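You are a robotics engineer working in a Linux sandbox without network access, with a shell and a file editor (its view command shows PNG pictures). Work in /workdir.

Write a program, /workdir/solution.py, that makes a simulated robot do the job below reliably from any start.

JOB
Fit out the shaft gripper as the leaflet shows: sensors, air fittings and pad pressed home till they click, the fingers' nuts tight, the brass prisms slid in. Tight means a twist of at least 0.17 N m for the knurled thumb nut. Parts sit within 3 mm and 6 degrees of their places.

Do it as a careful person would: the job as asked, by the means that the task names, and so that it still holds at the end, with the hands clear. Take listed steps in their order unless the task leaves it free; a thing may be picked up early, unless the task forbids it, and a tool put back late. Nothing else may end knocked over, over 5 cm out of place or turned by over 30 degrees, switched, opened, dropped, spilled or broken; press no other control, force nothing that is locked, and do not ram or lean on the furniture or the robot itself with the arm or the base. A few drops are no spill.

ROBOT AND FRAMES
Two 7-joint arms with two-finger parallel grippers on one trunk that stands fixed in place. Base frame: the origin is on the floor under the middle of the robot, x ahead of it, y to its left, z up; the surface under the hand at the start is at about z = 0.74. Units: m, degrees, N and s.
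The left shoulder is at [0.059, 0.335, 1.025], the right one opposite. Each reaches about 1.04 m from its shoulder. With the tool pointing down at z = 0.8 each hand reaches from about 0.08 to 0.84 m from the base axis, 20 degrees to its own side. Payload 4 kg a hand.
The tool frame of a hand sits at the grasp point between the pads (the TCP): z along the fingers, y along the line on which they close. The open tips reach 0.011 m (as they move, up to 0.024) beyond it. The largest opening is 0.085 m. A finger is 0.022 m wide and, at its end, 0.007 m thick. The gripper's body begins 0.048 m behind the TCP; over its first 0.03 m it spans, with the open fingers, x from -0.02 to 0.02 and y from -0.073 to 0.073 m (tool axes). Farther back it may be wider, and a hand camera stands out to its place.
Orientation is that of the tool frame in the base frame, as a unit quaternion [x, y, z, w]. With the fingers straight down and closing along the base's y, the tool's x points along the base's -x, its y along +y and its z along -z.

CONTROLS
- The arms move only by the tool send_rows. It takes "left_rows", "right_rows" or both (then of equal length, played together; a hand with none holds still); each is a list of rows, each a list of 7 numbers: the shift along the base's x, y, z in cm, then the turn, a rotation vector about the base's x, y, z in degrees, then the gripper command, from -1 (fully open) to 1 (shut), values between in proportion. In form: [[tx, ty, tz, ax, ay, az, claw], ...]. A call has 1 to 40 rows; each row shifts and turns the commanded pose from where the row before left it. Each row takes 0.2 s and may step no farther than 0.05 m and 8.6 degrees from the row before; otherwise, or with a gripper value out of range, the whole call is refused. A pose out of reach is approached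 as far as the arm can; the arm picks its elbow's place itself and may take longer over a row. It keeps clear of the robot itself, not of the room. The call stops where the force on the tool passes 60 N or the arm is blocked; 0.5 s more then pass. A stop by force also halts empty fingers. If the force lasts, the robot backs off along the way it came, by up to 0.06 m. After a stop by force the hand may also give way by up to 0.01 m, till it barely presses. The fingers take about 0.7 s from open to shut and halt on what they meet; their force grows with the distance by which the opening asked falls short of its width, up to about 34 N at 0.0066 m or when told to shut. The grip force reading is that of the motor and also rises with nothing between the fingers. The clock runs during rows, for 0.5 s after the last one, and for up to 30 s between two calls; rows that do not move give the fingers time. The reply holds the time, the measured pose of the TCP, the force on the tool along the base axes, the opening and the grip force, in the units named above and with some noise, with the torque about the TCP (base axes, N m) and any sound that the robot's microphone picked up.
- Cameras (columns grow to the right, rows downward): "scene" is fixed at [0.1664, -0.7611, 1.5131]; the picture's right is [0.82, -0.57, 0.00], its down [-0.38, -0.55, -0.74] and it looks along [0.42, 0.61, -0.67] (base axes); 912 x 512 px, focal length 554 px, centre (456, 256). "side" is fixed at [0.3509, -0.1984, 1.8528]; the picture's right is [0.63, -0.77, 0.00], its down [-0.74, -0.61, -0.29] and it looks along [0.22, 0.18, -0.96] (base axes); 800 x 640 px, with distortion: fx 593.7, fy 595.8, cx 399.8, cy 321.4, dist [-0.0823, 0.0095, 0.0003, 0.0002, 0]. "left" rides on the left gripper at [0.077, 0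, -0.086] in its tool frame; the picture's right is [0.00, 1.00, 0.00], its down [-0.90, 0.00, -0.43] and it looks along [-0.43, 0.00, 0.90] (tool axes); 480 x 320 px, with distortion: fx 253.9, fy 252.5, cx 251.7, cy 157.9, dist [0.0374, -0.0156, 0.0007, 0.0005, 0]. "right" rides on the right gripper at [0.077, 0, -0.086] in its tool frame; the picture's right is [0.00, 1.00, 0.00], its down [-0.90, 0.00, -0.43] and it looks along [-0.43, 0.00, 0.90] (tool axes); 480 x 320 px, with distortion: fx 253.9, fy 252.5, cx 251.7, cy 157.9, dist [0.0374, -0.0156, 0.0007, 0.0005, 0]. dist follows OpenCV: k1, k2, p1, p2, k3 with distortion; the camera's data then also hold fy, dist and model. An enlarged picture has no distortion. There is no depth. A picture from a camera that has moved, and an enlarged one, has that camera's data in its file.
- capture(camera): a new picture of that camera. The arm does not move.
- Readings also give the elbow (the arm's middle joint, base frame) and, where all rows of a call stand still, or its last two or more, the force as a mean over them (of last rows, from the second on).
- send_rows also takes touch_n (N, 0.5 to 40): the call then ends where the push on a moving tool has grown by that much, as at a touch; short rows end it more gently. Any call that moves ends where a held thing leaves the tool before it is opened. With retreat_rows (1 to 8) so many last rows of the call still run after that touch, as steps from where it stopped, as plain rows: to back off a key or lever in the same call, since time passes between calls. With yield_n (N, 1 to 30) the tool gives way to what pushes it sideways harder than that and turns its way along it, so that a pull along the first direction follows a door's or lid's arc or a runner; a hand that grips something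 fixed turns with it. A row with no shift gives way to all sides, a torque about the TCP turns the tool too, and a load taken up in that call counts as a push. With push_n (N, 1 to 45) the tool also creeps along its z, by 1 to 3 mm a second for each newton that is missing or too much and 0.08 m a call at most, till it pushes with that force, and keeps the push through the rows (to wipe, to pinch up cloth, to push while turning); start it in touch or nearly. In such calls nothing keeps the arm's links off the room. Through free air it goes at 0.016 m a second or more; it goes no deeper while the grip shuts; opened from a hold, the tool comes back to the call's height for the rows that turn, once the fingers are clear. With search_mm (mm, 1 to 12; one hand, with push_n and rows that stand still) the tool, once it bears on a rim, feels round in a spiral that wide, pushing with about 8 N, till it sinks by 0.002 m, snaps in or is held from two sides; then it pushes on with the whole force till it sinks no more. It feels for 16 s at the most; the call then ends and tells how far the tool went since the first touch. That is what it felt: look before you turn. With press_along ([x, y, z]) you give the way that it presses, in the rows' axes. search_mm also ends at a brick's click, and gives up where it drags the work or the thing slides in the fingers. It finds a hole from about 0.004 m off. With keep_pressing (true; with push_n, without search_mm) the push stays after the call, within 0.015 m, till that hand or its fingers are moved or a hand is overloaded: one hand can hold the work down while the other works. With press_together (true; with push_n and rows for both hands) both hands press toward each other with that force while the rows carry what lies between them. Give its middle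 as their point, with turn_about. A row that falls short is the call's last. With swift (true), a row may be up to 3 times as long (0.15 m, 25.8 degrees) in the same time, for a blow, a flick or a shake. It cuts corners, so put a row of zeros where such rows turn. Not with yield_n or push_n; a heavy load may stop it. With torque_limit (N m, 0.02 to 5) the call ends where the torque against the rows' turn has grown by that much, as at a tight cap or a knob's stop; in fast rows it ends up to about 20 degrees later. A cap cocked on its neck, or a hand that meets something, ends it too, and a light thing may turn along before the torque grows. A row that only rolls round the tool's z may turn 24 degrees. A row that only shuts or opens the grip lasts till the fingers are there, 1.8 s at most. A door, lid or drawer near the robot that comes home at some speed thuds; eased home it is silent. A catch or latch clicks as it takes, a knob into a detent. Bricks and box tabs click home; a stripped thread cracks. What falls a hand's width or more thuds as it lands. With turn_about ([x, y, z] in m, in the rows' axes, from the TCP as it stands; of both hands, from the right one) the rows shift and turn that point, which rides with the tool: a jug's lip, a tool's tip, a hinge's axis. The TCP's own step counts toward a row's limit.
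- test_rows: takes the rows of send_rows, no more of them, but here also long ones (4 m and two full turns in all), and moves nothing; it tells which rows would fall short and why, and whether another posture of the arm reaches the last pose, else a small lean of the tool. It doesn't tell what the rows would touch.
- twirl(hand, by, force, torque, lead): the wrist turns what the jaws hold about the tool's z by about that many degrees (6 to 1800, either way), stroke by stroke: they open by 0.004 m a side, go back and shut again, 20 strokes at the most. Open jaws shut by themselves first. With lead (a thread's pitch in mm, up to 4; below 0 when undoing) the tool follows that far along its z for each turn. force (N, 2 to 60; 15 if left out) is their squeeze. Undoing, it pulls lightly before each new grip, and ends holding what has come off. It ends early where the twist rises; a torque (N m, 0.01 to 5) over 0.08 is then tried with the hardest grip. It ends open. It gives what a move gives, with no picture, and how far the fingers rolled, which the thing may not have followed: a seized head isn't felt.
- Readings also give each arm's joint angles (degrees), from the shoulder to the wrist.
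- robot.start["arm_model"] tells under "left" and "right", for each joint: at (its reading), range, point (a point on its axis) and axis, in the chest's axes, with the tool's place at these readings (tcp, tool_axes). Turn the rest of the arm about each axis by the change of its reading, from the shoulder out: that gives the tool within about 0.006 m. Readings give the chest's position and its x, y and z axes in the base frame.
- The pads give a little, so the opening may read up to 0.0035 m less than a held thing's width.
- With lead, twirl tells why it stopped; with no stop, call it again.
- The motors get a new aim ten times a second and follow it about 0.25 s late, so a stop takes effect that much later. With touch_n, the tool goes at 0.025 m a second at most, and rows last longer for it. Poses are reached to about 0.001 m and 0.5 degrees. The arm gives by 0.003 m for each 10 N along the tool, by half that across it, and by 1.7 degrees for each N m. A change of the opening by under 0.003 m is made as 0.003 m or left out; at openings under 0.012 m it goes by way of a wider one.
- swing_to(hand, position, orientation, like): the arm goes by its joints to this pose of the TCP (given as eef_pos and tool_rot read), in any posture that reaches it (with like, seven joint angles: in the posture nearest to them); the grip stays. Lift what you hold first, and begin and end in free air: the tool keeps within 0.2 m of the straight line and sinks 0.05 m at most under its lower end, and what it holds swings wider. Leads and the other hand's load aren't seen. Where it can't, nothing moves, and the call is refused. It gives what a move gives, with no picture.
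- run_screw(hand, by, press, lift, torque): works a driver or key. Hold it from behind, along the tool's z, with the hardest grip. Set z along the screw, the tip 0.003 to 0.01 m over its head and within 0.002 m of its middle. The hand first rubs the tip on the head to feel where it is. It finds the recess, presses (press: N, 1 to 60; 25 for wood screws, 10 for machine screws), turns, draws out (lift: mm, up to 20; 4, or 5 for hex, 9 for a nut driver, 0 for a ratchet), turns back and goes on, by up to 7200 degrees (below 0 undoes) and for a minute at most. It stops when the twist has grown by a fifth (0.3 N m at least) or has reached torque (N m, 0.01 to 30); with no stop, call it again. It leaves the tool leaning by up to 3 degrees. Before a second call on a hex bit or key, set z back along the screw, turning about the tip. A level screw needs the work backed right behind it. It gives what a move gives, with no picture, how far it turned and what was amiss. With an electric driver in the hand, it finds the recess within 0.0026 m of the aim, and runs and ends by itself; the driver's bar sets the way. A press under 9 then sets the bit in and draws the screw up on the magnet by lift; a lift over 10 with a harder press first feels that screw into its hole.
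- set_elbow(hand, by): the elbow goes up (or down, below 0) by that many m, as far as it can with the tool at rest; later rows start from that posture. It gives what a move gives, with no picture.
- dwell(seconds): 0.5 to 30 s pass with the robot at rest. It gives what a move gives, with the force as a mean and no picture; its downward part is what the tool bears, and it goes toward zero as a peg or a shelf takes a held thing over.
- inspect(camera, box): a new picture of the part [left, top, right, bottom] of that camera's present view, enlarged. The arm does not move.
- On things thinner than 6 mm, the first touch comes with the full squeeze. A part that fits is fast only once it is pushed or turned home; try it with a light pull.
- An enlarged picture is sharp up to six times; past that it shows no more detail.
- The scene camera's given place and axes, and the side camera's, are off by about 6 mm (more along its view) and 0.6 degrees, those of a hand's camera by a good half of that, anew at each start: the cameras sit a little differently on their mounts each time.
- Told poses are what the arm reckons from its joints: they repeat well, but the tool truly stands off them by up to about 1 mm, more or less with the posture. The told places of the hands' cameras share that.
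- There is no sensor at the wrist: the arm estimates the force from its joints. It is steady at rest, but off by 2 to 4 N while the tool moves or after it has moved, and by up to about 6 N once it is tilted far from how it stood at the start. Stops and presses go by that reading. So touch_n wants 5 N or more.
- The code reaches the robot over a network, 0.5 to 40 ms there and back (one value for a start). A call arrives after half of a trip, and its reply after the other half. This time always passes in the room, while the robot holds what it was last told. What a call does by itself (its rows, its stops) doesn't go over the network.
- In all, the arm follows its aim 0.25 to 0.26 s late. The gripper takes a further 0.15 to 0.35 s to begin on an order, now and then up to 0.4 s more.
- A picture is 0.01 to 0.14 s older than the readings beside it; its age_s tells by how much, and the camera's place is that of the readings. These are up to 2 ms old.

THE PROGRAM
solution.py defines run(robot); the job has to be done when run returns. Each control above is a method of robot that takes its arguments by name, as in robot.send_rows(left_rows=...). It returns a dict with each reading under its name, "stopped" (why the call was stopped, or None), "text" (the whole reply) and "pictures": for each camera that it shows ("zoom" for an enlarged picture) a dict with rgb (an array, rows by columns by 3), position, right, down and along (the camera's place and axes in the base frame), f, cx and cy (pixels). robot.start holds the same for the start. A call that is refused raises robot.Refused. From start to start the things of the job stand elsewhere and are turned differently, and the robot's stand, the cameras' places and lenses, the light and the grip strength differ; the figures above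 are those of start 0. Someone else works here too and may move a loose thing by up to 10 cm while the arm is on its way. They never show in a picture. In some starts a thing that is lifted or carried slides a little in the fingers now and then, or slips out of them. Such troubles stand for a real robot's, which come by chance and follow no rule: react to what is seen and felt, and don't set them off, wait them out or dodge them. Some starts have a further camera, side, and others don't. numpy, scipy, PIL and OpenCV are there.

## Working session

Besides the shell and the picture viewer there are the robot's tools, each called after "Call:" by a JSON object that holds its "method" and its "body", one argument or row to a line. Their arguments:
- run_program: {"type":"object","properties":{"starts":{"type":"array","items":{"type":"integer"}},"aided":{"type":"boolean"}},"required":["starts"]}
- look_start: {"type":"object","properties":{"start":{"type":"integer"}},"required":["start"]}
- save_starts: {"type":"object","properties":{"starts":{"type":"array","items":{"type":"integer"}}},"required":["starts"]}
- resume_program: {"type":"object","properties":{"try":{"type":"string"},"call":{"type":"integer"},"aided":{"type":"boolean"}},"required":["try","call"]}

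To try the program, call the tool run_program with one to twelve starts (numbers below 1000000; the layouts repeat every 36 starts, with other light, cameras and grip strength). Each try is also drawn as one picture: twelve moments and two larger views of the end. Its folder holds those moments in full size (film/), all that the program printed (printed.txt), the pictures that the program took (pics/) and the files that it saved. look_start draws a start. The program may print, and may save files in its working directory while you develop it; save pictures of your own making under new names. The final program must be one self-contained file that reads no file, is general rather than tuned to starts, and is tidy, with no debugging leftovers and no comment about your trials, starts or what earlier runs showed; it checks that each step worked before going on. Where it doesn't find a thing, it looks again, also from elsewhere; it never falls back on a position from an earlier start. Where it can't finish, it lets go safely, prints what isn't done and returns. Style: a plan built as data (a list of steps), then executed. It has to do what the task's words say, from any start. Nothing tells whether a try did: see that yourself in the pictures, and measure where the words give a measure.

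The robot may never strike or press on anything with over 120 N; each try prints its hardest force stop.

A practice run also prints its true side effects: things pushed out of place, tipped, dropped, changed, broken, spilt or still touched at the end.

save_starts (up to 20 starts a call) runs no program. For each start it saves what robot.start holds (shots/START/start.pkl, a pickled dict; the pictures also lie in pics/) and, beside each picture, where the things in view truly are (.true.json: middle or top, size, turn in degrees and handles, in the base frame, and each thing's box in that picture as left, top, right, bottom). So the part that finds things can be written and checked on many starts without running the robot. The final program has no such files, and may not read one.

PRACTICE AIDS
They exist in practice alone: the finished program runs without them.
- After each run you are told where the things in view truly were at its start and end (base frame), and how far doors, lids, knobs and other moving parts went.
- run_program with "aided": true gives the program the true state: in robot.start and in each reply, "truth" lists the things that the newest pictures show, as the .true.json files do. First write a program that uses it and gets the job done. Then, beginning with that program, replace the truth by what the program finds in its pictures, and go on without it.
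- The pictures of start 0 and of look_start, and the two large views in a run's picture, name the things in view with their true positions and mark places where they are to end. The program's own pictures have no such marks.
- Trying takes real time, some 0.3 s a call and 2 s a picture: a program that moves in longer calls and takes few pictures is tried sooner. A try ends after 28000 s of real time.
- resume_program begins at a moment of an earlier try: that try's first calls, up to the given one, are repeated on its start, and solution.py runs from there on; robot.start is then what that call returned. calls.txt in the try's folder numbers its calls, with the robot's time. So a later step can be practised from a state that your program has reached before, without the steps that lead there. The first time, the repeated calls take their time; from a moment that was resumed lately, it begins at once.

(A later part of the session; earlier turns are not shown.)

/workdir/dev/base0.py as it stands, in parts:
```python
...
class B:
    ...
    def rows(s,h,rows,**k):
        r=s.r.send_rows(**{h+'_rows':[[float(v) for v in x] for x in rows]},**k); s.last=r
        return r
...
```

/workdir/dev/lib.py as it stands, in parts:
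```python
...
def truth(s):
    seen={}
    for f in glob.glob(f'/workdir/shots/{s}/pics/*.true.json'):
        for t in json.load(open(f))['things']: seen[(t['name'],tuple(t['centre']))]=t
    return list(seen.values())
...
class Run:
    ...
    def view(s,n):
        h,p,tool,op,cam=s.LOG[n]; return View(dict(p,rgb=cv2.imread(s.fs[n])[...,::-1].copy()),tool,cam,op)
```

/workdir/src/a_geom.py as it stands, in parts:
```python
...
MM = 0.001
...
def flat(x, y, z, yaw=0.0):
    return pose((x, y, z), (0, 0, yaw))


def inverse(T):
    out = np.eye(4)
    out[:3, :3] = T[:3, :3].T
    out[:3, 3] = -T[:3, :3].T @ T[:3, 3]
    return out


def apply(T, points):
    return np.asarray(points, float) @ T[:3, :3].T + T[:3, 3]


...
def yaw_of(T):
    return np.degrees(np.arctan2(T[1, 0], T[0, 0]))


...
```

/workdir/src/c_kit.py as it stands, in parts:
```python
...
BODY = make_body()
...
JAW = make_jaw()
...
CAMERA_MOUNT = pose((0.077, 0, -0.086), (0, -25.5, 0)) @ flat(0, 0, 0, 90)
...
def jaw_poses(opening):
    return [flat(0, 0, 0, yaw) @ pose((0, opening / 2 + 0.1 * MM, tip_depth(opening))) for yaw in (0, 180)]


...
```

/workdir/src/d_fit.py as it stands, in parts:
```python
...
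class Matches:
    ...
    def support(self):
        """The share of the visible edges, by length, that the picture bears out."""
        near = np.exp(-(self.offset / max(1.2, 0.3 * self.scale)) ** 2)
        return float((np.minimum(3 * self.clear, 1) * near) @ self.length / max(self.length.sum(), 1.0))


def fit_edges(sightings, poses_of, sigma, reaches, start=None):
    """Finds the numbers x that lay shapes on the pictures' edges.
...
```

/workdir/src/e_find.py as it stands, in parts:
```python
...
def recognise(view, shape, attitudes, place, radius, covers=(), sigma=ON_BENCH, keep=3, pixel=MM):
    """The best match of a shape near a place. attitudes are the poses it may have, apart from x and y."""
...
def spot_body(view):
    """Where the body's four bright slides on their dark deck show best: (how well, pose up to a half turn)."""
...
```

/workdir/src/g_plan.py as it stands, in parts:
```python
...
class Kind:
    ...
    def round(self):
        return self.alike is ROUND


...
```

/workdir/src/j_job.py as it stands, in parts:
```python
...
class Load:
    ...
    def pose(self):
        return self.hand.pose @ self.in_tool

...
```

```bash
cd /workdir && cat src/b_shape.py src/c_kit.py; cat dev/hook.py dev/t6.py dev/t7.py dev/lib.py
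```

```text
# ---------------------------------------------------------------- shapes made of convex solids

class Solid:
    """A convex solid: its corners, its face planes and its sharp edges."""

    def __init__(self, corners_mm, colour, edges=True):
        self.corners = np.asarray(corners_mm, float) * MM
        self.colour = colour
        hull = ConvexHull(self.corners)
        self.planes = np.unique(np.round(hull.equations, 7), axis=0)
        self.triangles, self.facing = self.corners[hull.simplices], hull.equations[:, :3]
        self.edges = []
        if edges:
            on = np.abs(self.corners @ self.planes[:, :3].T + self.planes[:, 3]) < 1e-6
            for i, j in itertools.combinations(hull.vertices, 2):
                normals = self.planes[on[i] & on[j], :3]
                if len(normals) > 1 and (normals @ normals.T).min() < 0.97:
                    self.edges.append((self.corners[i], self.corners[j]))

    def skin(self, spacing):
        """Points spread over the surface with their normals, as rows of six numbers."""
        a, b, c = self.triangles.transpose(1, 0, 2)
        area = np.cumsum(np.linalg.norm(np.cross(b - a, c - a), axis=1)) / 2
        which = np.searchsorted(area, np.arange(spacing ** 2 / 2, area[-1], spacing ** 2))
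        uv = np.outer(np.arange(1, len(which) + 1), (0.7549, 0.5698)) % 1
        uv = np.where(uv.sum(1, keepdims=True) > 1, 1 - uv, uv)
        return np.c_[a[which] + uv[:, :1] * (b - a)[which] + uv[:, 1:] * (c - a)[which], self.facing[which]]

    def distance(self, points):
        """Below 0 inside; outside, a lower bound of the distance."""
        return (points @ self.planes[:, :3].T + self.planes[:, 3]).max(-1)

    def hides(self, eye, points, grow):
        """Which of the points lie behind the solid, seen from the eye."""
        at_eye = self.planes[:, :3] @ eye + self.planes[:, 3] - grow
        rate = (points - eye) @ self.planes[:, :3].T
        rate[np.abs(rate) < 1e-12] = 1e-12
        cross = -at_eye / rate
        return np.where(rate < 0, cross, 0).max(1) < np.where(rate > 0, cross, 1).min(1)


def box(x0, x1, y0, y1, z0, z1, colour, edges=True):
    return Solid(list(itertools.product((x0, x1), (y0, y1), (z0, z1))), colour, edges)


def extrusion(profile_xz, y0, y1, colour):
    return Solid([(x, y, z) for x, z in profile_xz for y in (y0, y1)], colour)


def bevelled_post(x, y, half_x, half_y, bevel, z0, z1, colour):
    outline = [(sx * a, sy * b) for sx in (-1, 1) for sy in (-1, 1)
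               for a, b in ((half_x, half_y - bevel), (half_x - bevel, half_y))]
    return Solid([(x + a, y + b, z) for a, b in outline for z in (z0, z1)], colour)


class Lathe(Solid):
    """A convex turned solid about a vertical axis, from its (radius, height) profile."""

    def __init__(self, profile_mm, colour, x=0.0, y=0.0, sides=20):
        angles = np.arange(sides) * 2 * np.pi / sides
        super().__init__([(x + r * np.cos(a), y + r * np.sin(a), z) for r, z in profile_mm for a in angles],
                         colour, edges=False)
        self.axis = np.array([x, y]) * MM
        self.profile = np.asarray(profile_mm, float) * MM

    def outline(self, eye):
        """The straight parts of the silhouette, as pairs of end points."""
        to_eye = eye[:2] - self.axis
        for (r0, z0), (r1, z1) in zip(self.profile, self.profile[1:]):
            cosine = (r0 + (r1 - r0) * (eye[2] - z0) / (z1 - z0)) / max(norm(to_eye), 1e-9)
            if abs(cosine) < 0.98:
                for side in (-1, 1):
                    a = np.arctan2(to_eye[1], to_eye[0]) + side * np.arccos(cosine)
                    way = np.array([np.cos(a), np.sin(a)])
                    yield np.r_[self.axis + r0 * way, z0], np.r_[self.axis + r1 * way, z1]


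def along_lines(lines, spacing):
    """Points on straight lines with their directions, as rows of six numbers."""
    rows = [np.zeros((0, 6))]
    for a, b in lines:
        n = max(1, int(round(norm(b - a) / spacing)))
        rows.append(np.c_[a + np.outer((np.arange(n) + 0.5) / n, b - a), np.tile(unit(b - a), (n, 1))])
    return np.vstack(rows)


def along_ring(x, y, z, radius, spacing):
    n = max(8, int(2 * np.pi * radius / spacing))
    a = (np.arange(n) + 0.5) * 2 * np.pi / n
    return np.c_[x + radius * np.cos(a), y + radius * np.sin(a), np.full(n, z), -np.sin(a), np.cos(a), np.zeros(n)]


class Shape:
    """A rigid thing: convex solids, and holes' rims as (x, y, z, radius) in mm."""

    def __init__(self, solids, rims=(), spacing=0.8):
        self.solids = solids
        self.spacing = spacing * MM
        self.corners = np.vstack([s.corners for s in solids])
        self.corners = self.corners[ConvexHull(self.corners).vertices]
        self.middle = (self.corners.min(0) + self.corners.max(0)) / 2
        self.radius = np.linalg.norm(self.corners - self.middle, axis=1).max()
        rings = [(*s.axis, z, r) for s in solids if isinstance(s, Lathe) for r, z in s.profile]
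        samples = np.vstack([along_lines([e for s in solids for e in s.edges], self.spacing)]
                            + [along_ring(*ring, self.spacing) for ring in rings])
        self.samples = np.vstack([samples[self._sharp(samples)]]
                                 + [along_ring(*(np.array(rim) * MM), self.spacing) for rim in rims])

    @cached_property
    def skin(self):
        """Points on the outer surface with their normals, and the colour at each."""
        patches = [s.skin(3 * self.spacing) for s in self.solids]
        rows = np.vstack(patches)
        colours = np.repeat([s.colour for s in self.solids], [len(p) for p in patches])
        outer = self.distance(rows[:, :3] + 0.2 * MM * rows[:, 3:]) > 0
        return rows[outer], colours[outer]

    def skin_seen_from(self, eye):
        rows, colours = self.skin
        seen = (unit(eye - rows[:, :3]) * rows[:, 3:]).sum(1) > 0.2
        seen[seen] = ~self.hides(eye, rows[seen, :3], -0.06 * MM)
        return rows[seen], colours[seen]

    def _sharp(self, samples):
        """Drops the seams at which two solids join flush."""
        u = unit(np.cross(samples[:, 3:], (0.31, 0.57, 0.76)))
        v = np.cross(samples[:, 3:], u)
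        a = np.arange(24) * np.pi / 12
        around = samples[:, None, :3] + 0.15 * MM * (u[:, None] * np.cos(a)[:, None] + v[:, None] * np.sin(a)[:, None])
        share = (self.distance(around) < 1e-7).mean(1)
        return (np.abs(share - 0.5) > 0.02) & (share < 0.95)

    def distance(self, points):
        return np.min([s.distance(points) for s in self.solids], axis=0)

    def hides(self, eye, points, grow):
        hidden = np.zeros(len(points), bool)
        rays = unit(points - eye)
        near = np.linalg.norm(np.cross(rays, self.middle - eye), axis=1) < self.radius + max(grow, 0) + MM
        for s in self.solids if near.any() else ():
            test = np.flatnonzero(near & ~hidden)
            hidden[test] = s.hides(eye, points[test], grow)
        return hidden

    def edges_seen_from(self, eye, thin=1):
        lines = [line for s in self.solids if isinstance(s, Lathe) for line in s.outline(eye)]
        samples = np.vstack([self.samples, along_lines(lines, self.spacing)])[::thin]
        return samples[~self.hides(eye, samples[:, :3], -0.06 * MM)]


# ---------------------------------------------------------------- the kit and the robot's jaws (mm)

# The body's frame: origin on the bench under the middle pin, x away from the air nipples, y along the slides.
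ROW, STUD, DOWEL, SOCKET, NIPPLE = 36.0, 93.0, 67.0, 62.0, -82.0
DECK_TOP, SLIDE_TOP, MANIFOLD_TOP = 51.0, 60.0, 30.0
CORNERS = [(1, 1), (1, -1), (-1, 1), (-1, -1)]


def make_body():
    solids = [box(-99.2, 61.8, -125.5, 125.5, 0, 11.7, "metal"),
              box(-95.4, -68.6, -99.4, 99.4, 11.7, MANIFOLD_TOP, "metal"),
              box(-57.7, 57.7, -118.5, 118.5, 11.7, DECK_TOP, "black"),
              Lathe([(4.8, DECK_TOP), (4.8, 64.8), (3.8, 65.9)], "metal", sides=12)]
    for side in (-1, 1):
        solids.append(bevelled_post(0, side * SOCKET, 11.6, 11.6, 1.2, DECK_TOP, 74.5, "black"))
        solids += [Lathe([(3.9, MANIFOLD_TOP), (3.9, 41), (2.8, 42.1)], "brass", NIPPLE, side * y, 12)
                   for y in (25, 75)]
    for sx, sy in CORNERS:
        solids += [box(sx * 20.4, sx * 51.55, sy * 30.35, sy * 111.6, DECK_TOP, SLIDE_TOP, "metal"),
                   Lathe([(3, SLIDE_TOP), (3, 81), (1.8, 82)], "metal", sx * ROW, sy * STUD, 12),
                   Lathe([(2.95, SLIDE_TOP), (2.95, 68.3), (1.9, 69.4)], "metal", sx * ROW, sy * DOWEL, 12)]
    return Shape(solids, [(0, side * SOCKET, 74.5, 7.05) for side in (-1, 1)], spacing=2.0)


def make_finger():
    solids = [box(-38.75, 38.75, -14.8, 14.8, 0, 12.1, "metal"),
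              box(18.8, 38.75, -14.8, 14.8, 12.1, 36.2, "metal"),
              extrusion([(18.8, 36.2), (28.8, 36.2), (28.8, 72), (25.1, 72), (18.8, 62.2)], -14.8, 14.8, "metal")]
    for side in (-1, 1):
        solids += [box(28.8, 38.75, side * 9.4, side * 14.8, 36.2, 72, "metal"),
                   box(35.05, 38.75, side * 4.4, side * 9.4, 36.2, 72, "metal")]
    return Shape(solids, [(-22, 0, 12.1, 3.35), (3.9, 0, 12.1, 3.35)], spacing=1.2)


def make_prism():
    def tapered(xs, half, xs_end):
        return Solid([(x, s * half, z) for x in xs for s in (-1, 1) for z in (2.5, 33.5)]
                     + [(x, s * (half - 1.2), z) for x in xs_end for s in (-1, 1) for z in (0, 36)], "brass")

    return Shape([extrusion([(-2.1, 0), (12.3, 0), (12.3, 4.5), (4.35, 18), (-2.1, 18)], -14.8, 14.8, "brass"),
                  extrusion([(-2.1, 36), (12.3, 36), (12.3, 31.5), (4.35, 18), (-2.1, 18)], -14.8, 14.8, "brass"),
                  tapered((-12.2, -6.8), 9, (-11, -8)), tapered((-8, -2.1), 4, (-8, -2.1))])


def make_jaw():
    """One pad of the robot's gripper: origin at the tip of its face, y outward."""
    outline = ((11, -37.5), (11, -3.4), (10, -1), (7.6, 0))
    return Shape([Solid([(s * x, y, z) for s in (-1, 1) for y in (0, 6.6) for x, z in outline], "black")], spacing=1.5)


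BODY = make_body()
FINGER = make_finger()
PRISM = make_prism()
PAD = Shape([Lathe([(12, 0), (12, 29)], "red"), Lathe([(9, 29), (9, 41), (6, 44)], "red")])
SENSOR = Shape([Lathe([(5.2, 0), (6, 0.8), (6, 44.8)], "steel"), Lathe([(6, 44.8), (6, 53.3), (5.3, 54)], "orange")],
               [(0, 0, 44.8, 6)])
VALVE = Shape([Lathe([(9.5, 0), (9.5, 25)], "blue"), Lathe([(5.7, 25), (5.7, 36)], "steel")])
SILENCER = Shape([Lathe([(9.5, 0), (9.5, 15.1)], "black"), Lathe([(8.5, 15.1), (8.5, 38), (6.5, 41)], "brown")])
NUT = Shape([Lathe([(6.8, 0), (6.8, 13)], "black"), Lathe([(12.3, 13), (12.3, 24)], "black")], [(0, 0, 24, 4.05)])
HOLDER = Shape([bevelled_post(0, 0, 54, 24, 3.5, 0, 23.5, "wood")], [(s * 28, 0, 23.5, 7.5) for s in (-1, 1)], 1.5)
JAW = make_jaw()
JAW_WITH_LINKS = Shape(JAW.solids + [
    box(-7.5, 7.5, 6.6, 13.2, -40, -6, "black", False),
    Solid([(s * x, y, z) for s in (-1, 1)
           for x, y, z in ((13.5, 1, -38), (13.5, 14, -37), (13.5, 31, -46), (20, 1, -62), (20, 38, -62),
                           (20, -8, -100), (20, 50, -100))], "black", False)], spacing=5.0)
PALM = Shape([Solid([(a * x, b * y, z) for a, b in CORNERS for x, y, z in ((20, 22, -48), (30, 43, -80), (38, 43, -100))],
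                    "black"),
              Lathe([(46, -340), (46, -130), (38, -100)], "black", sides=12),
              box(-56, -34, -18, 18, -121, -85, "black"), box(38, 99, -15, 15, -118, -82, "black"),
              box(38, 78, -46, 46, -170, -130, "black")], spacing=5.0)

CAMERA_MOUNT = pose((0.077, 0, -0.086), (0, -25.5, 0)) @ flat(0, 0, 0, 90)
WIDEST = 0.0853


def tip_depth(opening):
    """How far the jaws' tips reach beyond the TCP."""
    return np.sqrt(0.0575 ** 2 - (opening / 2 - 0.0057) ** 2) - 0.0327


def jaw_poses(opening):
    return [flat(0, 0, 0, yaw) @ pose((0, opening / 2 + 0.1 * MM, tip_depth(opening))) for yaw in (0, 180)]


def outside(shape):
    return np.vstack([shape.corners, shape.samples[:, :3], shape.skin[0][:, :3]])


@cache
def palm_outline():
    return outside(PALM)


@cache
def jaws_outline(opening):
    jaw = np.vstack([outside(JAW)[::2], outside(JAW_WITH_LINKS)] + [s.skin(0.005)[:, :3] for s in JAW_WITH_LINKS.solids])
    return np.vstack([apply(T, jaw[jaw[:, 2] > -0.08]) for T in jaw_poses(opening)])


def hand_outline(opening):
    """Points on the whole hand, in the tool's frame."""
    return np.vstack([palm_outline(), jaws_outline(round(opening, 3))])

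# ---- dev hooks
import pickle, time, traceback, sys
np.set_printoptions(suppress=True,linewidth=200,precision=3)
LOG=[]; KEPT=[]; SNAPS=[]; CALLS=[]; NOW=[0.]
def note(*a): print(f'[{len(CALLS)} {NOW[0]:.0f}s p{len(LOG)}]',*a,flush=True)
def keep(*a): KEPT.append(a)
class Spy:
    def __init__(s,r): s._r=r
    def __getattr__(s,n):
        f=getattr(s._r,n)
        if n in('start','Refused'): return f
        def g(**k):
            r=f(**k); NOW[0]=r.get('time_s',NOW[0]); CALLS.append((n,k,{a:b for a,b in r.items() if a not in('pictures','text')}))
            if r.get('heard'): note('HEARD',r['heard'])
            if r.get('stopped') and 'as much as was asked' not in r['stopped']: note('STOPPED',r['stopped'][:150])
            return r
        return g
_look=Hand.look
def look(self,*a,**k):
    v=_look(self,*a,**k); v.n=len(LOG)
    LOG.append((self.name,dict(f=v.f,cx=v.centre[0]+.5,cy=v.centre[1]+.5),v.tool,v.opening,self.camera_in_tool)); return v
Hand.look=look
def state(W):
    return dict(call=len(CALLS),pic=len(LOG),body=W.body,body_for={h.name:b for h,b in W.body_for.items()},holder=W.holder,loose=[(t.kind.name,t.pose,t.score) for t in W.loose],
        fitted={PLAN.index(s):T for s,T in W.fitted.items()},hand=W.hand and W.hand.name,claw={h.name:h.claw for h in W.hands},bare=W.bare,foreign=W.foreign,mount={h.name:h.mount_error for h in W.hands})
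def dump(W):
    SNAPS.append(state(W)); pickle.dump((LOG,SNAPS[-1],SNAPS,KEPT,CALLS),open('log.pkl','wb'))
def restore(W,path,i=None):
    d=pickle.load(open(path,'rb')); st=d[1] if i is None else d[2][i]
    K={k.name:k for k in KINDS}
    W.body=st['body']; W.holder=st['holder']; W.bare,W.foreign=st['bare'],st['foreign']
    W.loose=[Thing(K[n],T,s) for n,T,s in st['loose']]; W.fitted={PLAN[i]:T for i,T in st['fitted'].items()}; W.hand=next(h for h in W.hands if h.name==st['hand'])
    base=(W.bare,W.foreign); W.map_bench=lambda:None
    for h in W.hands: h.claw=st['claw'][h.name]
    for h in W.hands: h.mount_error=st['mount'][h.name]; W.body_for[h]=st['body_for'][h.name]
def delta(A,B): 
    D=inverse(A)@B; return np.round(np.r_[D[:3,3]*1000,Rotation.from_matrix(D[:3,:3]).as_rotvec(degrees=True)],1)+0
def wdelta(A,B): return np.round(np.r_[(B[:3,3]-A[:3,3])*1000,turn_between(A,B)],1)+0
def after_strokes(self,hand,step,stroke):
    def body():
        self.follow_body([hand.look()],12)
    body()
    if PLAN.index(step)!=12: return
    for k in range(8):
        b=hand.pose; t=hand.torque[2]
        stop=hand.send(hand.steps_through([turned(hand.pose,(0,0,-5),(self.body@step.seat)[:3,3])],turn_pace=2)+[np.zeros(6)]*2)
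        note('more',wdelta(b,hand.pose),t,hand.torque[2]); body()
        note([x for x in CALLS[-1][2].get('truth',[]) if 'nut' in x['name'] and x['centre'][2]>.8])
Fitter.after_strokes=after_strokes
def run(robot):
    W=Fitter(Spy(robot))
    try:
        W.survey(); dump(W)
        note('FOUND',[(k.name,sum(t.kind is k for t in W.loose)) for k in KINDS])
        for i,step in enumerate(PLAN):
            if i in(13,14): continue
            ok=W.carry_out(step); dump(W)
            if not ok: note('FAILED',step); break
    except Exception: traceback.print_exc(file=sys.stdout)
    dump(W); print(' '*3000)
def after_strokes(self,hand,step,stroke):
    c=(self.body@step.seat)[:3,3]
    def yaw():
        hand.look(c,.05); return min([x for x in CALLS[-1][2]['truth'] if 'nut' in x['name']],key=lambda x:norm(x['centre']-c))['yaw']
    y0=yaw(); note('EXP grip',CALLS[-2][2][hand.name+'_gripper_force'])
    for lim,pace in ((.15,1),(.2,1),(.25,1),(.3,1),(.3,1),(.35,1),(.4,1),(.5,1),(.4,3),(.5,3),(.6,3),(.5,8.5),(.7,8.5)):
        hand.set_opening(.031); hand.move(self.body@stroke[0]); hand.set_opening(0)
        b=hand.pose; t=hand.torque[2]
        stop=hand.send(hand.steps_through(list(self.body@stroke[1:3]),turn_pace=pace),torque_limit=lim); t1=hand.torque[2]
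        note('EXP',lim,pace,'stop' if stop else '-',round(-turn_between(b,hand.pose)[2]),round(wrap(y0-yaw())),t,t1)
Fitter.after_strokes=after_strokes
def run(robot):
    W=Fitter(Spy(robot))
    try:
        W.survey(); dump(W)
        note('FOUND',[(k.name,sum(t.kind is k for t in W.loose)) for k in KINDS])
        for i in (9,13):
            ok=W.carry_out(PLAN[i]); dump(W)
            if not ok: note('FAILED',i); break
    except Exception: traceback.print_exc(file=sys.stdout)
    dump(W); print(' '*3000)
import os
os.environ['OMP_NUM_THREADS']=os.environ['OPENBLAS_NUM_THREADS']='1'
import pickle, time, glob, json, sys
exec(compile(''.join(open(f).read() for f in sorted(glob.glob('/workdir/src/[a-y]_*.py'))),'all','exec'))
from mont import mont
np.set_printoptions(suppress=True,linewidth=200,precision=3)
def draw(view,items,scale=1,covers=()):
    im=np.ascontiguousarray(view.rgb.astype(np.uint8)); im=cv2.resize(im,None,fx=scale,fy=scale,interpolation=cv2.INTER_CUBIC)
    for shape,T in items:
        s=shape.edges_seen_from(apply(inverse(T),view.camera[:3,3])); P=apply(T,s[:,:3]); P=P[view.unhidden(P,covers)]; p=(view.project(P)+.5)*scale-.5
        for u,v in np.round(p).astype(int):
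            if 0<=u<im.shape[1] and 0<=v<im.shape[0]: im[v,u]=(255,0,255)
    return im
def truth(s):
    seen={}
    for f in glob.glob(f'/workdir/shots/{s}/pics/*.true.json'):
        for t in json.load(open(f))['things']: seen[(t['name'],tuple(t['centre']))]=t
    return list(seen.values())
def note(*a): print(*a)
def keep(*a): pass
def delta(A,B): 
    D=inverse(A)@B; return np.round(np.r_[D[:3,3]*1000,Rotation.from_matrix(D[:3,:3]).as_rotvec(degrees=True)],1)+0
def wdelta(A,B): return np.round(np.r_[(B[:3,3]-A[:3,3])*1000,turn_between(A,B)],1)+0
KN={k.name:k for k in KINDS}
class Run:
    def __init__(s,r):
        s.d=glob.glob(f'/workdir/runs/{r}')[0]; s.LOG,_,s.SNAPS,s.KEPT,s.CALLS=pickle.load(open(s.d+'/log.pkl','rb'))
        s.fs=sorted(glob.glob(s.d+'/pics/*_zoom.png'),key=lambda f:int(os.path.basename(f).split('_')[0]))
    def view(s,n):
        h,p,tool,op,cam=s.LOG[n]; return View(dict(p,rgb=cv2.imread(s.fs[n])[...,::-1].copy()),tool,cam,op)
```

View /workdir/v/a.png

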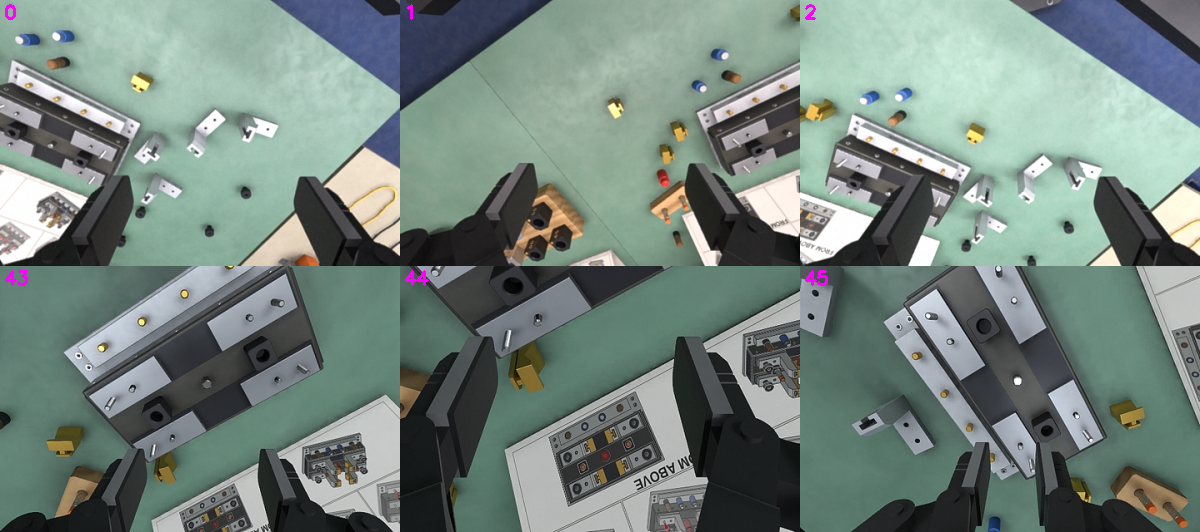

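```bash
cd /workdir && grep -h -E "spot|CAL" runs/015_start13/printed.txt | head -24; grep -h -E "spot|CAL" runs/015_start7/printed.txt; grep -h "CAL" runs/01[345]*/printed.txt; ls runs | tail -30; cat dev/sh.py dev/mont.py
```

```text
[5 4s p1] spot 0 0.67 0.77
[6 4s p2] spot 1 0.47 0.76
[9 10s p3] spot 2 0.49 0.32
[12 18s p4] spot 3 0.53 0.29
[15 26s p5] spot 4 0.49 0.76
[18 34s p6] spot 5 0.56 0.78
[21 42s p7] spot 6 0.09 0.02
[24 49s p8] spot 7 0.2 0.07
[27 55s p9] spot 8 0.08 0.03
[29 58s p10] spot 9 0.14 0.05
[31 65s p11] spot 10 0.21 0.12
[33 71s p12] spot 11 0.29 0.22
[35 74s p13] spot 12 0.72 0.73
[38 83s p14] spot 13 0.6 0.77
[41 92s p15] spot 14 0.4 0.8
[44 102s p16] spot 15 0.3 0.85
[47 112s p17] spot 16 0.36 0.14
[50 123s p18] spot 17 0.29 0.13
[5 5s p1] spot 0 0.68 0.76
[6 5s p2] spot 1 0.52 0.78
[9 12s p3] spot 2 0.5 0.3
[12 19s p4] spot 3 0.49 0.26
[15 27s p5] spot 4 0.7 0.75
[18 35s p6] spot 5 0.61 0.8
[21 43s p7] spot 6 0.13 0.04
[24 50s p8] spot 7 0.23 0.1
[27 56s p9] spot 8 0.09 0.02
[29 60s p10] spot 9 0.21 0.09
[31 66s p11] spot 10 0.22 0.1
[33 72s p12] spot 11 0.23 0.19
[35 75s p13] spot 12 0.76 0.7
[38 84s p14] spot 13 0.51 0.8
[41 94s p15] spot 14 0.58 0.79
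[49 105s p19] CAL left [-1.29 -4.13  1.43 -0.08 -0.06 -0.04  3.17  0.94 -0.56  0.03  0.02 -0.07] [0.82, 0.8, 0.76, 0.79, 0.75, 0.79]
[86 142s p47] CAL right [-2.59 -0.23 -3.87 -0.13  1.55  0.63  0.08 -0.82  0.18 -0.01 -0.22 -0.38] [0.18, 0.3, 0.1, 0.27, 0.71, 0.73]
[13 13s p6] CAL left [-1.92  2.18 -2.39  0.08  0.02  0.35 -0.85 -2.77 -0.01  0.07 -0.01  0.01] [0.78, 0.76, 0.73, 0.77, 0.72, 0.73]
[71 48s p55] CAL right [-4.33 -2.29  3.69 -0.19  0.05 -0.1   0.43 -1.68  0.23 -0.02 -0.05 -0.04] [0.78, 0.8, 0.77, 0.79, 0.77, 0.8]
[12 12s p5] CAL left [-3.39 -2.07  1.64  0.01 -0.04  0.21 -2.46 -4.16  0.14  0.04  0.   -0.19] [0.84, 0.81, 0.76, 0.77, 0.77, 0.82]
[77 54s p61] CAL right [ 2.    0.73  3.11 -0.48 -0.07  0.2   0.03  0.42 -0.33 -0.02 -0.01 -0.04] [0.67, 0.8, 0.75, 0.8, 0.79, 0.83]
[14 21s p6] CAL left [-1.65  2.09 -2.26  0.47  0.01 -0.24 -3.29  1.77  0.59 -0.01  0.05  0.25] [0.81, 0.8, 0.77, 0.78, 0.77, 0.81]
[74 62s p57] CAL right [-1.03 -4.05  5.4  -0.05  0.35 -0.16  0.81 -0.44 -1.01 -0.02 -0.05 -0.11] [0.7, 0.83, 0.78, 0.8, 0.79, 0.83]
[12 15s p5] CAL left [ 1.43 -0.03  3.17 -0.13 -0.44 -0.22  2.11 -2.02  0.04  0.   -0.09  0.16] [0.75, 0.81, 0.76, 0.76, 0.82, 0.83]
[79 52s p63] CAL right [ 1.59  0.56  3.08 -0.26  0.22  0.06  0.25  1.66 -0.07  0.01 -0.07  0.1 ] [0.71, 0.78, 0.78, 0.81, 0.78, 0.84]
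[12 14s p5] CAL left [-1.18 -0.1  -1.56 -0.21 -0.01 -0.06  0.55 -2.07 -0.21  0.04  0.02  0.12] [0.78, 0.75, 0.67, 0.7, 0.71, 0.78]
[91 59s p75] CAL right [ 3.38  1.3  -3.93 -0.2   0.05  0.18  0.3  -0.72 -0.05 -0.02  0.01  0.01] [0.65, 0.76, 0.76, 0.77, 0.78, 0.82]
[13 14s p6] CAL left [ 1.77  2.07 -2.49 -0.19 -0.04  0.15  2.73  1.51 -0.87  0.04  0.02 -0.01] [0.79, 0.78, 0.76, 0.78, 0.75, 0.81]
[67 52s p51] CAL right [ 1.09  0.42  5.28 -0.32 -0.13  0.09  1.51 -0.9   0.67  0.01 -0.04 -0.11] [0.72, 0.83, 0.79, 0.8, 0.77, 0.79]
[12 12s p5] CAL left [-0.87  3.2  -4.55  0.1   0.27 -0.26  0.7   1.57 -0.28  0.01  0.02  0.23] [0.79, 0.81, 0.74, 0.75, 0.79, 0.83]
[67 50s p51] CAL right [-0.11 -1.7  -2.93 -0.22 -0.25 -0.17 -0.06  0.01  0.21 -0.05 -0.02  0.05] [0.69, 0.79, 0.78, 0.8, 0.79, 0.81]
[14 32s p5] CAL left [-0.35 -1.02 -1.    0.01 -0.12  0.34 -1.62 -2.7   0.07  0.06  0.04 -0.49] [0.81, 0.76, 0.76, 0.78, 0.79, 0.8]
[53 70s p35] CAL right [ 3.86  2.43 -6.97 -0.28  0.03  0.24 -0.23 -0.66 -0.16  0.03 -0.08 -0.1 ] [0.75, 0.77, 0.73, 0.76, 0.72, 0.83]
[14 19s p5] CAL left [-3.43 -2.14  1.75 -0.03 -0.02  0.21 -1.33 -4.56  0.21  0.05  0.03 -0.02] [0.83, 0.81, 0.79, 0.78, 0.8, 0.84]
[53 52s p35] CAL right [ 1.93  0.7   3.09 -0.5  -0.03  0.21  0.25  0.15 -0.47 -0.04 -0.04 -0.13] [0.69, 0.8, 0.77, 0.8, 0.78, 0.83]
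[23 35s p9] CAL left [ 1.65  0.4   1.34  0.05 -0.1   0.14 -0.42  1.06 -0.68  0.02  0.06 -0.25] [0.78, 0.79, 0.76, 0.78, 0.71, 0.81]
[58 68s p35] CAL right [ 4.45  0.97  0.57 -0.2  -0.06  0.35  0.84 -0.26  0.37  0.02 -0.06  0.03] [0.79, 0.82, 0.76, 0.79, 0.68, 0.82]
[17 22s p7] CAL left [-0.82  3.13 -4.51  0.05  0.24 -0.26  0.6   1.95 -0.25  0.02 -0.    0.22] [0.78, 0.8, 0.75, 0.76, 0.79, 0.83]
[51 52s p32] CAL right [-0.06 -1.71 -2.93 -0.22 -0.28 -0.18 -0.04  0.11  0.32 -0.01  0.01  0.03] [0.66, 0.81, 0.79, 0.81, 0.78, 0.8]
[17 24s p7] CAL left [ 0.45  0.7  -6.8   0.09  0.07 -0.35 -0.97  0.47 -0.95  0.04  0.02  0.42] [0.79, 0.75, 0.75, 0.73, 0.74, 0.78]
[51 56s p32] CAL right [ 2.15 -1.29  3.11 -0.41 -0.08  0.31  1.35 -0.22  0.51 -0.03 -0.02  0.01] [0.67, 0.83, 0.76, 0.79, 0.76, 0.79]
[14 20s p5] CAL left [ 2.34  0.1   1.06  0.22 -0.08 -0.22 -1.39  1.74 -0.72  0.01  0.05  0.33] [0.8, 0.83, 0.76, 0.78, 0.79, 0.81]
[53 57s p35] CAL right [-0.13  0.86  2.33  0.1  -0.13  0.11  0.85  0.06  0.23 -0.   -0.02 -0.02] [0.62, 0.78, 0.73, 0.79, 0.76, 0.8]
[49 105s p19] CAL left [-1.29 -4.13  1.43 -0.08 -0.06 -0.04  3.17  0.94 -0.56  0.03  0.02 -0.07] [0.82, 0.8, 0.76, 0.79, 0.75, 0.79]
[86 142s p47] CAL right [-2.59 -0.23 -3.87 -0.13  1.55  0.63  0.08 -0.82  0.18 -0.01 -0.22 -0.38] [0.18, 0.3, 0.1, 0.27, 0.71, 0.73]
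[17 22s p7] CAL left [-0.92  3.15 -4.54  0.07  0.29 -0.26  1.16  1.59 -0.34 -0.    0.03  0.25] [0.79, 0.8, 0.75, 0.76, 0.79, 0.82]
[50 53s p31] CAL right [-0.15 -1.72 -2.92 -0.23 -0.23 -0.17  0.1   0.18  0.39 -0.04 -0.    0.04] [0.67, 0.8, 0.81, 0.8, 0.78, 0.81]
008_start1
008_start11
008_start2
008_start3
008_start6
008_start9
009_start1
009_start10
009_start3
009_start5
010_start1
011_start1
012_start1
013_start1
013_start10
013_start12
013_start2
013_start4
013_start5
013_start8
013_start9
014_start1
014_start12
014_start3
014_start9
015_start13
015_start14
015_start15
015_start7
015_start9
import sys,glob,cv2,numpy as np,os
# sh.py run n n n ... : montage of the program's n-th pictures
ns=[]
for a in sys.argv[1:]:
    if '_' in a: fs=sorted(glob.glob(f'/workdir/runs/{a}/pics/*_zoom.png'),key=lambda f:int(os.path.basename(f).split('_')[0]))
    else: ns.append((a,fs[int(a)]))
pass; cols=3 if len(ns)!=4 and len(ns)>2 else min(2,len(ns)); cols=4 if len(ns)>9 else cols; w=1200//cols if cols>1 else 800; h=w*2//3
ims=[]
for n,f in ns:
    im=cv2.resize(cv2.imread(f),(w,h),interpolation=cv2.INTER_AREA); cv2.putText(im,str(n),(4,18),0,.6,(255,0,255),2); ims.append(im)
while len(ims)%cols: ims.append(ims[0]*0)
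cv2.imwrite('/workdir/v/a.png',np.vstack([np.hstack(ims[i:i+cols]) for i in range(0,len(ims),cols)]))
import cv2, numpy as np
def mont(ims, cols, path, scale=1.0, labels=None, rgb=True):
    out=[]
    H,W=ims[0].shape[:2]; W=int(W*scale); H=int(H*scale)
    for i,im in enumerate(ims):
        if im.ndim==2: im=np.dstack([im]*3)
        im=cv2.resize(np.ascontiguousarray(im[...,::-1] if rgb else im),(W,H),interpolation=cv2.INTER_AREA if W<im.shape[1] else cv2.INTER_CUBIC)
        cv2.putText(im,str(labels[i] if labels is not None else i),(4,16),0,0.5,(0,255,255),1,cv2.LINE_AA); out.append(im)
    while len(out)%cols: out.append(np.zeros_like(out[0]))
    cv2.imwrite(path,np.vstack([np.hstack(out[i:i+cols]) for i in range(0,len(out),cols)]))
```

```bash
cd /workdir/dev && cat > t_cal.py <<'EOF'
from lib import *
R=Run('015_start7')
of_jaws=[R.view(44),R.view(46)]
for v in of_jaws: v.covers=[]
jaws=[(v,T) for v in of_jaws for T in jaw_poses(v.opening)]
def jic(x): return [inverse(CAMERA_MOUNT@pose(x[:3],x[3:6]))@T for _,T in jaws]
sig=[.004]*3+[.4]*3
S=[(v,JAW,()) for v,_ in jaws]
for st in [(0,0,0),(4,0,0),(-4,0,0),(0,4,0),(0,-4,0),(0,0,6),(0,0,-6)]:
  for reaches in ((10,6,4,2,1),(4,3,2,1)):
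    t=time.time(); x,m=fit_edges(S,jic,sig,reaches,np.r_[st,0,0,0]*MM)
    print(st,reaches[0],np.round(x*np.r_[[1000]*3,[1]*3],1),[round(k.support(),2) for k in m],round(time.time()-t,2))
R=Run('015_start13')
for n in range(18):
    v=R.view(n); t=time.time(); sc,T=spot_body(v)
    f=recognise(v,BODY,[T@flat(0,0,0,y+d) for y in (0,180) for d in (-6,-3,0,3,6)],apply(T,BODY.middle),0.09,sigma=(.01,.01,.004,.3,.3,4),pixel=2*MM)
    print(n,round(sc,2),T[:2,3],round(yaw_of(T)),'|',round(f.score,2),round(f.in_sight,2),f.pose[:2,3],round(yaw_of(f.pose)),round(time.time()-t,1))
print([ (t['centre'],t['yaw']) for t in truth(13) if 'grip' in t['name'] or 'body' in t['name']])
EOF
python t_cal.py
```

```text
(0, 0, 0) 10 [-0.9  0.  -3.7  0.1  0.4 -0.1] [0.21, 0.39, 0.14, 0.33] 0.04
(0, 0, 0) 4 [-1.   0.1 -3.7  0.2  0.4 -0.1] [0.21, 0.39, 0.14, 0.33] 0.02
(4, 0, 0) 10 [ 4.   0.2 -3.2  0.2  0.4 -0.1] [0.66, 0.8, 0.75, 0.79] 0.04
(4, 0, 0) 4 [ 4.   0.2 -3.2  0.2  0.4 -0.1] [0.66, 0.8, 0.75, 0.8] 0.03
(-4, 0, 0) 10 [-0.7 -3.1 -2.7  0.4 -0.8  0.6] [0.09, 0.17, 0.15, 0.17] 0.06
(-4, 0, 0) 4 [-5.4  1.1  4.2 -0.2  0.4 -0.9] [0.28, 0.23, 0.07, 0.17] 0.03
(0, 4, 0) 10 [-0.   4.9  2.6  0.1  0.7 -0.4] [0.19, 0.22, 0.15, 0.13] 0.05
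(0, 4, 0) 4 [-1.   4.8 -2.4 -0.   0.7 -0.4] [0.17, 0.18, 0.21, 0.12] 0.03
(0, -4, 0) 10 [ 2.2 -3.4 -6.3  0.4  0.1  0. ] [0.21, 0.18, 0.25, 0.19] 0.05
(0, -4, 0) 4 [ 0.2 -3.6 -3.8  0.2  0.4 -1.1] [0.21, 0.2, 0.18, 0.21] 0.03
(0, 0, 6) 10 [ 0.1  2.7  2.3  0.7  1.3 -0.5] [0.15, 0.41, 0.19, 0.09] 0.06
(0, 0, 6) 4 [ 0.   2.4  6.5  0.2  0.4 -0.4] [0.22, 0.3, 0.24, 0.14] 0.03
(0, 0, -6) 10 [ 1.1 -2.3 -8.1 -0.4  0.2 -0.3] [0.33, 0.32, 0.17, 0.12] 0.04
(0, 0, -6) 4 [-0.9  0.  -3.6  0.1  0.4 -0.2] [0.21, 0.38, 0.15, 0.32] 0.03
0 0.67 [0.684 0.02 ] 0 | 0.77 0.85 [0.677 0.023] 0 1.1
1 0.47 [0.684 0.024] -3 | 0.76 0.66 [0.68  0.025] 0 0.8
2 0.49 [0.612 0.02 ] 0 | 0.74 0.8 [0.676 0.022] 0 0.9
3 0.53 [0.608 0.024] 0 | 0.74 0.66 [0.679 0.026] 0 1.0
4 0.49 [0.68 0.02] 3 | 0.76 0.72 [0.677 0.023] 0 1.0
5 0.56 [0.68  0.024] 0 | 0.78 0.58 [0.68  0.025] 0 0.9
6 0.09 [0.628 0.536] -3 | 0.08 0.68 [0.607 0.689] 1 0.9
7 0.2 [ 0.692 -0.524] 12 | 0.12 0.79 [ 0.654 -0.624] -173 0.9
8 0.08 [0.492 0.556] 87 | 0.07 0.9 [0.459 0.658] -90 1.1
9 0.14 [ 0.572 -0.524] 0 | 0.17 0.87 [ 0.64  -0.585] -177 1.1
10 0.21 [0.648 0.164] -12 | 0.23 0.37 [0.623 0.052] -9 1.1
11 0.29 [ 0.676 -0.136] 0 | 0.59 0.32 [0.679 0.022] 0 1.1
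12 0.72 [0.684 0.008] 0 | 0.74 0.91 [0.685 0.021] 0 1.0
13 0.6 [0.68  0.012] 0 | 0.77 0.85 [0.678 0.015] 0 0.8
14 0.4 [0.68 0.02] -3 | 0.8 0.92 [0.682 0.015] 0 0.8
15 0.3 [0.684 0.016] 0 | 0.85 0.87 [0.686 0.018] 0 0.8
16 0.36 [0.68  0.144] 15 | 0.3 0.6 [0.704 0.027] 12 1.0
17 0.29 [ 0.672 -0.124] -3 | 0.26 0.66 [ 0.687 -0.005] -6 1.0
[([0.627, 0.187, 0.776], 168.0), ([0.462, 0.359, 0.776], -79.0), ([0.705, 0.262, 0.776], -97.0), ([0.517, 0.269, 0.776], -15.0)]
```

```bash
cd /workdir/dev && cat > t_tq.py <<'EOF'
from lib import *
for r in ('015_start9','015_start14','014_start3','014_start1'):
    R=Run(r); out=[]
    for i,(n,k,rep) in enumerate(R.CALLS):
        if n!='send_rows': continue
        h='left' if 'left_rows' in k else 'right'; rows=np.array(k[h+'_rows'])
        turn=rows[:,5].sum()
        if rows[0,6]>.99 and abs(rep[h+'_opening']-.0246)<.002 and turn<-3 and abs(rows[:,2].sum())<.6 and abs(rep[h+'_eef_pos'][2]-.85)<.02:
            out.append((i,h,round(turn),rep[h+'_ft_torque'][2],R.CALLS[i-1][2][h+'_ft_torque'][2],k.get('torque_limit')))
    print(r,len(out))
    print(' '.join(f"{o[2]}:{o[3]:.2f}({o[4]:.2f})" for o in out[:70]))
EOF
python t_tq.py; grep EXP ../runs/015_start9/printed.txt ../runs/015_start14/printed.txt | cut -d']' -f2
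```

```text
015_start9 37
-90:-0.03(-0.06) -90:0.00(-0.02) -90:-0.08(-0.05) -90:-0.03(0.02) -90:-0.08(-0.02) -90:-0.02(-0.01) -90:-0.07(0.04) -90:0.10(-0.08) -90:0.05(-0.08) -90:-0.05(-0.02) -90:0.05(-0.04) -90:-0.05(-0.03) -90:0.06(-0.12) -90:0.11(-0.03) -90:0.06(-0.02) -90:0.01(-0.07) -90:-0.02(-0.06) -90:-0.10(-0.13) -90:-0.01(-0.12) -90:-0.03(-0.03) -90:-0.16(-0.10) -90:-0.02(-0.07) -90:-0.02(-0.06) -90:0.06(-0.11) -30:0.00(0.01) -30:-0.05(-0.03) -30:-0.13(-0.01) -30:-0.01(0.06) -30:-0.11(-0.06) -30:-0.11(-0.01) -30:0.01(0.06) -30:0.29(0.01) -30:-0.14(-0.07) -30:0.25(0.03) -30:0.20(-0.12) -30:-0.16(-0.13) -30:0.07(-0.03)
015_start14 37
-90:0.08(-0.01) -90:0.06(0.14) -90:-0.05(-0.05) -90:0.10(0.08) -90:0.10(0.00) -90:0.10(-0.08) -90:0.07(-0.03) -90:0.08(-0.04) -90:0.07(-0.01) -90:0.08(-0.01) -90:0.23(-0.11) -90:0.08(0.06) -90:0.15(-0.02) -90:0.10(0.21) -90:-0.03(0.06) -90:0.10(0.08) -90:0.12(-0.01) -90:0.04(-0.01) -90:-0.13(0.10) -90:-0.21(-0.14) -90:0.11(-0.08) -90:-0.07(-0.02) -90:0.03(0.00) -91:-0.04(0.08) -30:0.07(0.00) -30:-0.07(-0.02) -30:0.07(0.13) -30:-0.01(0.02) -30:0.02(0.00) -30:0.36(0.04) -30:0.26(-0.09) -30:0.30(-0.06) -30:0.07(0.26) -30:0.07(-0.04) -30:0.09(-0.05) -30:0.24(-0.01) -30:0.09(-0.02)
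 EXP grip 43.9
 EXP 0.15 1 stop 2 2 0.01 0.0
 EXP 0.2 1 stop 13 15 -0.03 -0.05
 EXP 0.25 1 stop 1 16 -0.01 -0.13
 EXP 0.3 1 stop 21 21 0.06 -0.01
 EXP 0.3 1 stop 1 22 -0.06 -0.11
 EXP 0.35 1 stop 5 26 -0.01 -0.11
 EXP 0.4 1 stop 4 27 0.06 0.01
 EXP 0.5 1 - 30 30 0.01 0.29
 EXP 0.4 3 stop 4 30 -0.07 -0.14
 EXP 0.5 3 - 30 31 0.03 0.25
 EXP 0.6 3 - 30 32 -0.12 0.2
 EXP 0.5 8.5 stop 9 32 -0.13 -0.16
 EXP 0.7 8.5 - 30 33 -0.03 0.07
 EXP grip 28.8
 EXP 0.15 1 stop 17 17 0.0 0.07
 EXP 0.2 1 stop 1 18 -0.02 -0.07
 EXP 0.25 1 stop 2 19 0.13 0.07
 EXP 0.3 1 stop 6 25 0.02 -0.01
 EXP 0.3 1 stop 4 25 0.0 0.02
 EXP 0.35 1 - 30 28 0.04 0.36
 EXP 0.4 1 - 30 30 -0.09 0.26
 EXP 0.5 1 - 29 32 -0.06 0.3
 EXP 0.4 3 - 29 33 0.26 0.07
 EXP 0.5 3 stop 14 33 -0.04 0.07
 EXP 0.6 3 - 29 34 -0.05 0.09
 EXP 0.5 8.5 - 30 34 -0.01 0.24
 EXP 0.7 8.5 - 30 35 -0.02 0.09Traceback (most recent call last):
  File "/workdir/dev/t_tq.py", line 9, in <module>
    out.append((i,h,round(turn),rep[h+'_ft_torque'][2],R.CALLS[i-1][2][h+'_ft_torque'][2],k.get('torque_limit')))
                                                       ~~~~~~~~~~~~~~~^^^^^^^^^^^^^^^^
KeyError: 'right_ft_torque'
```

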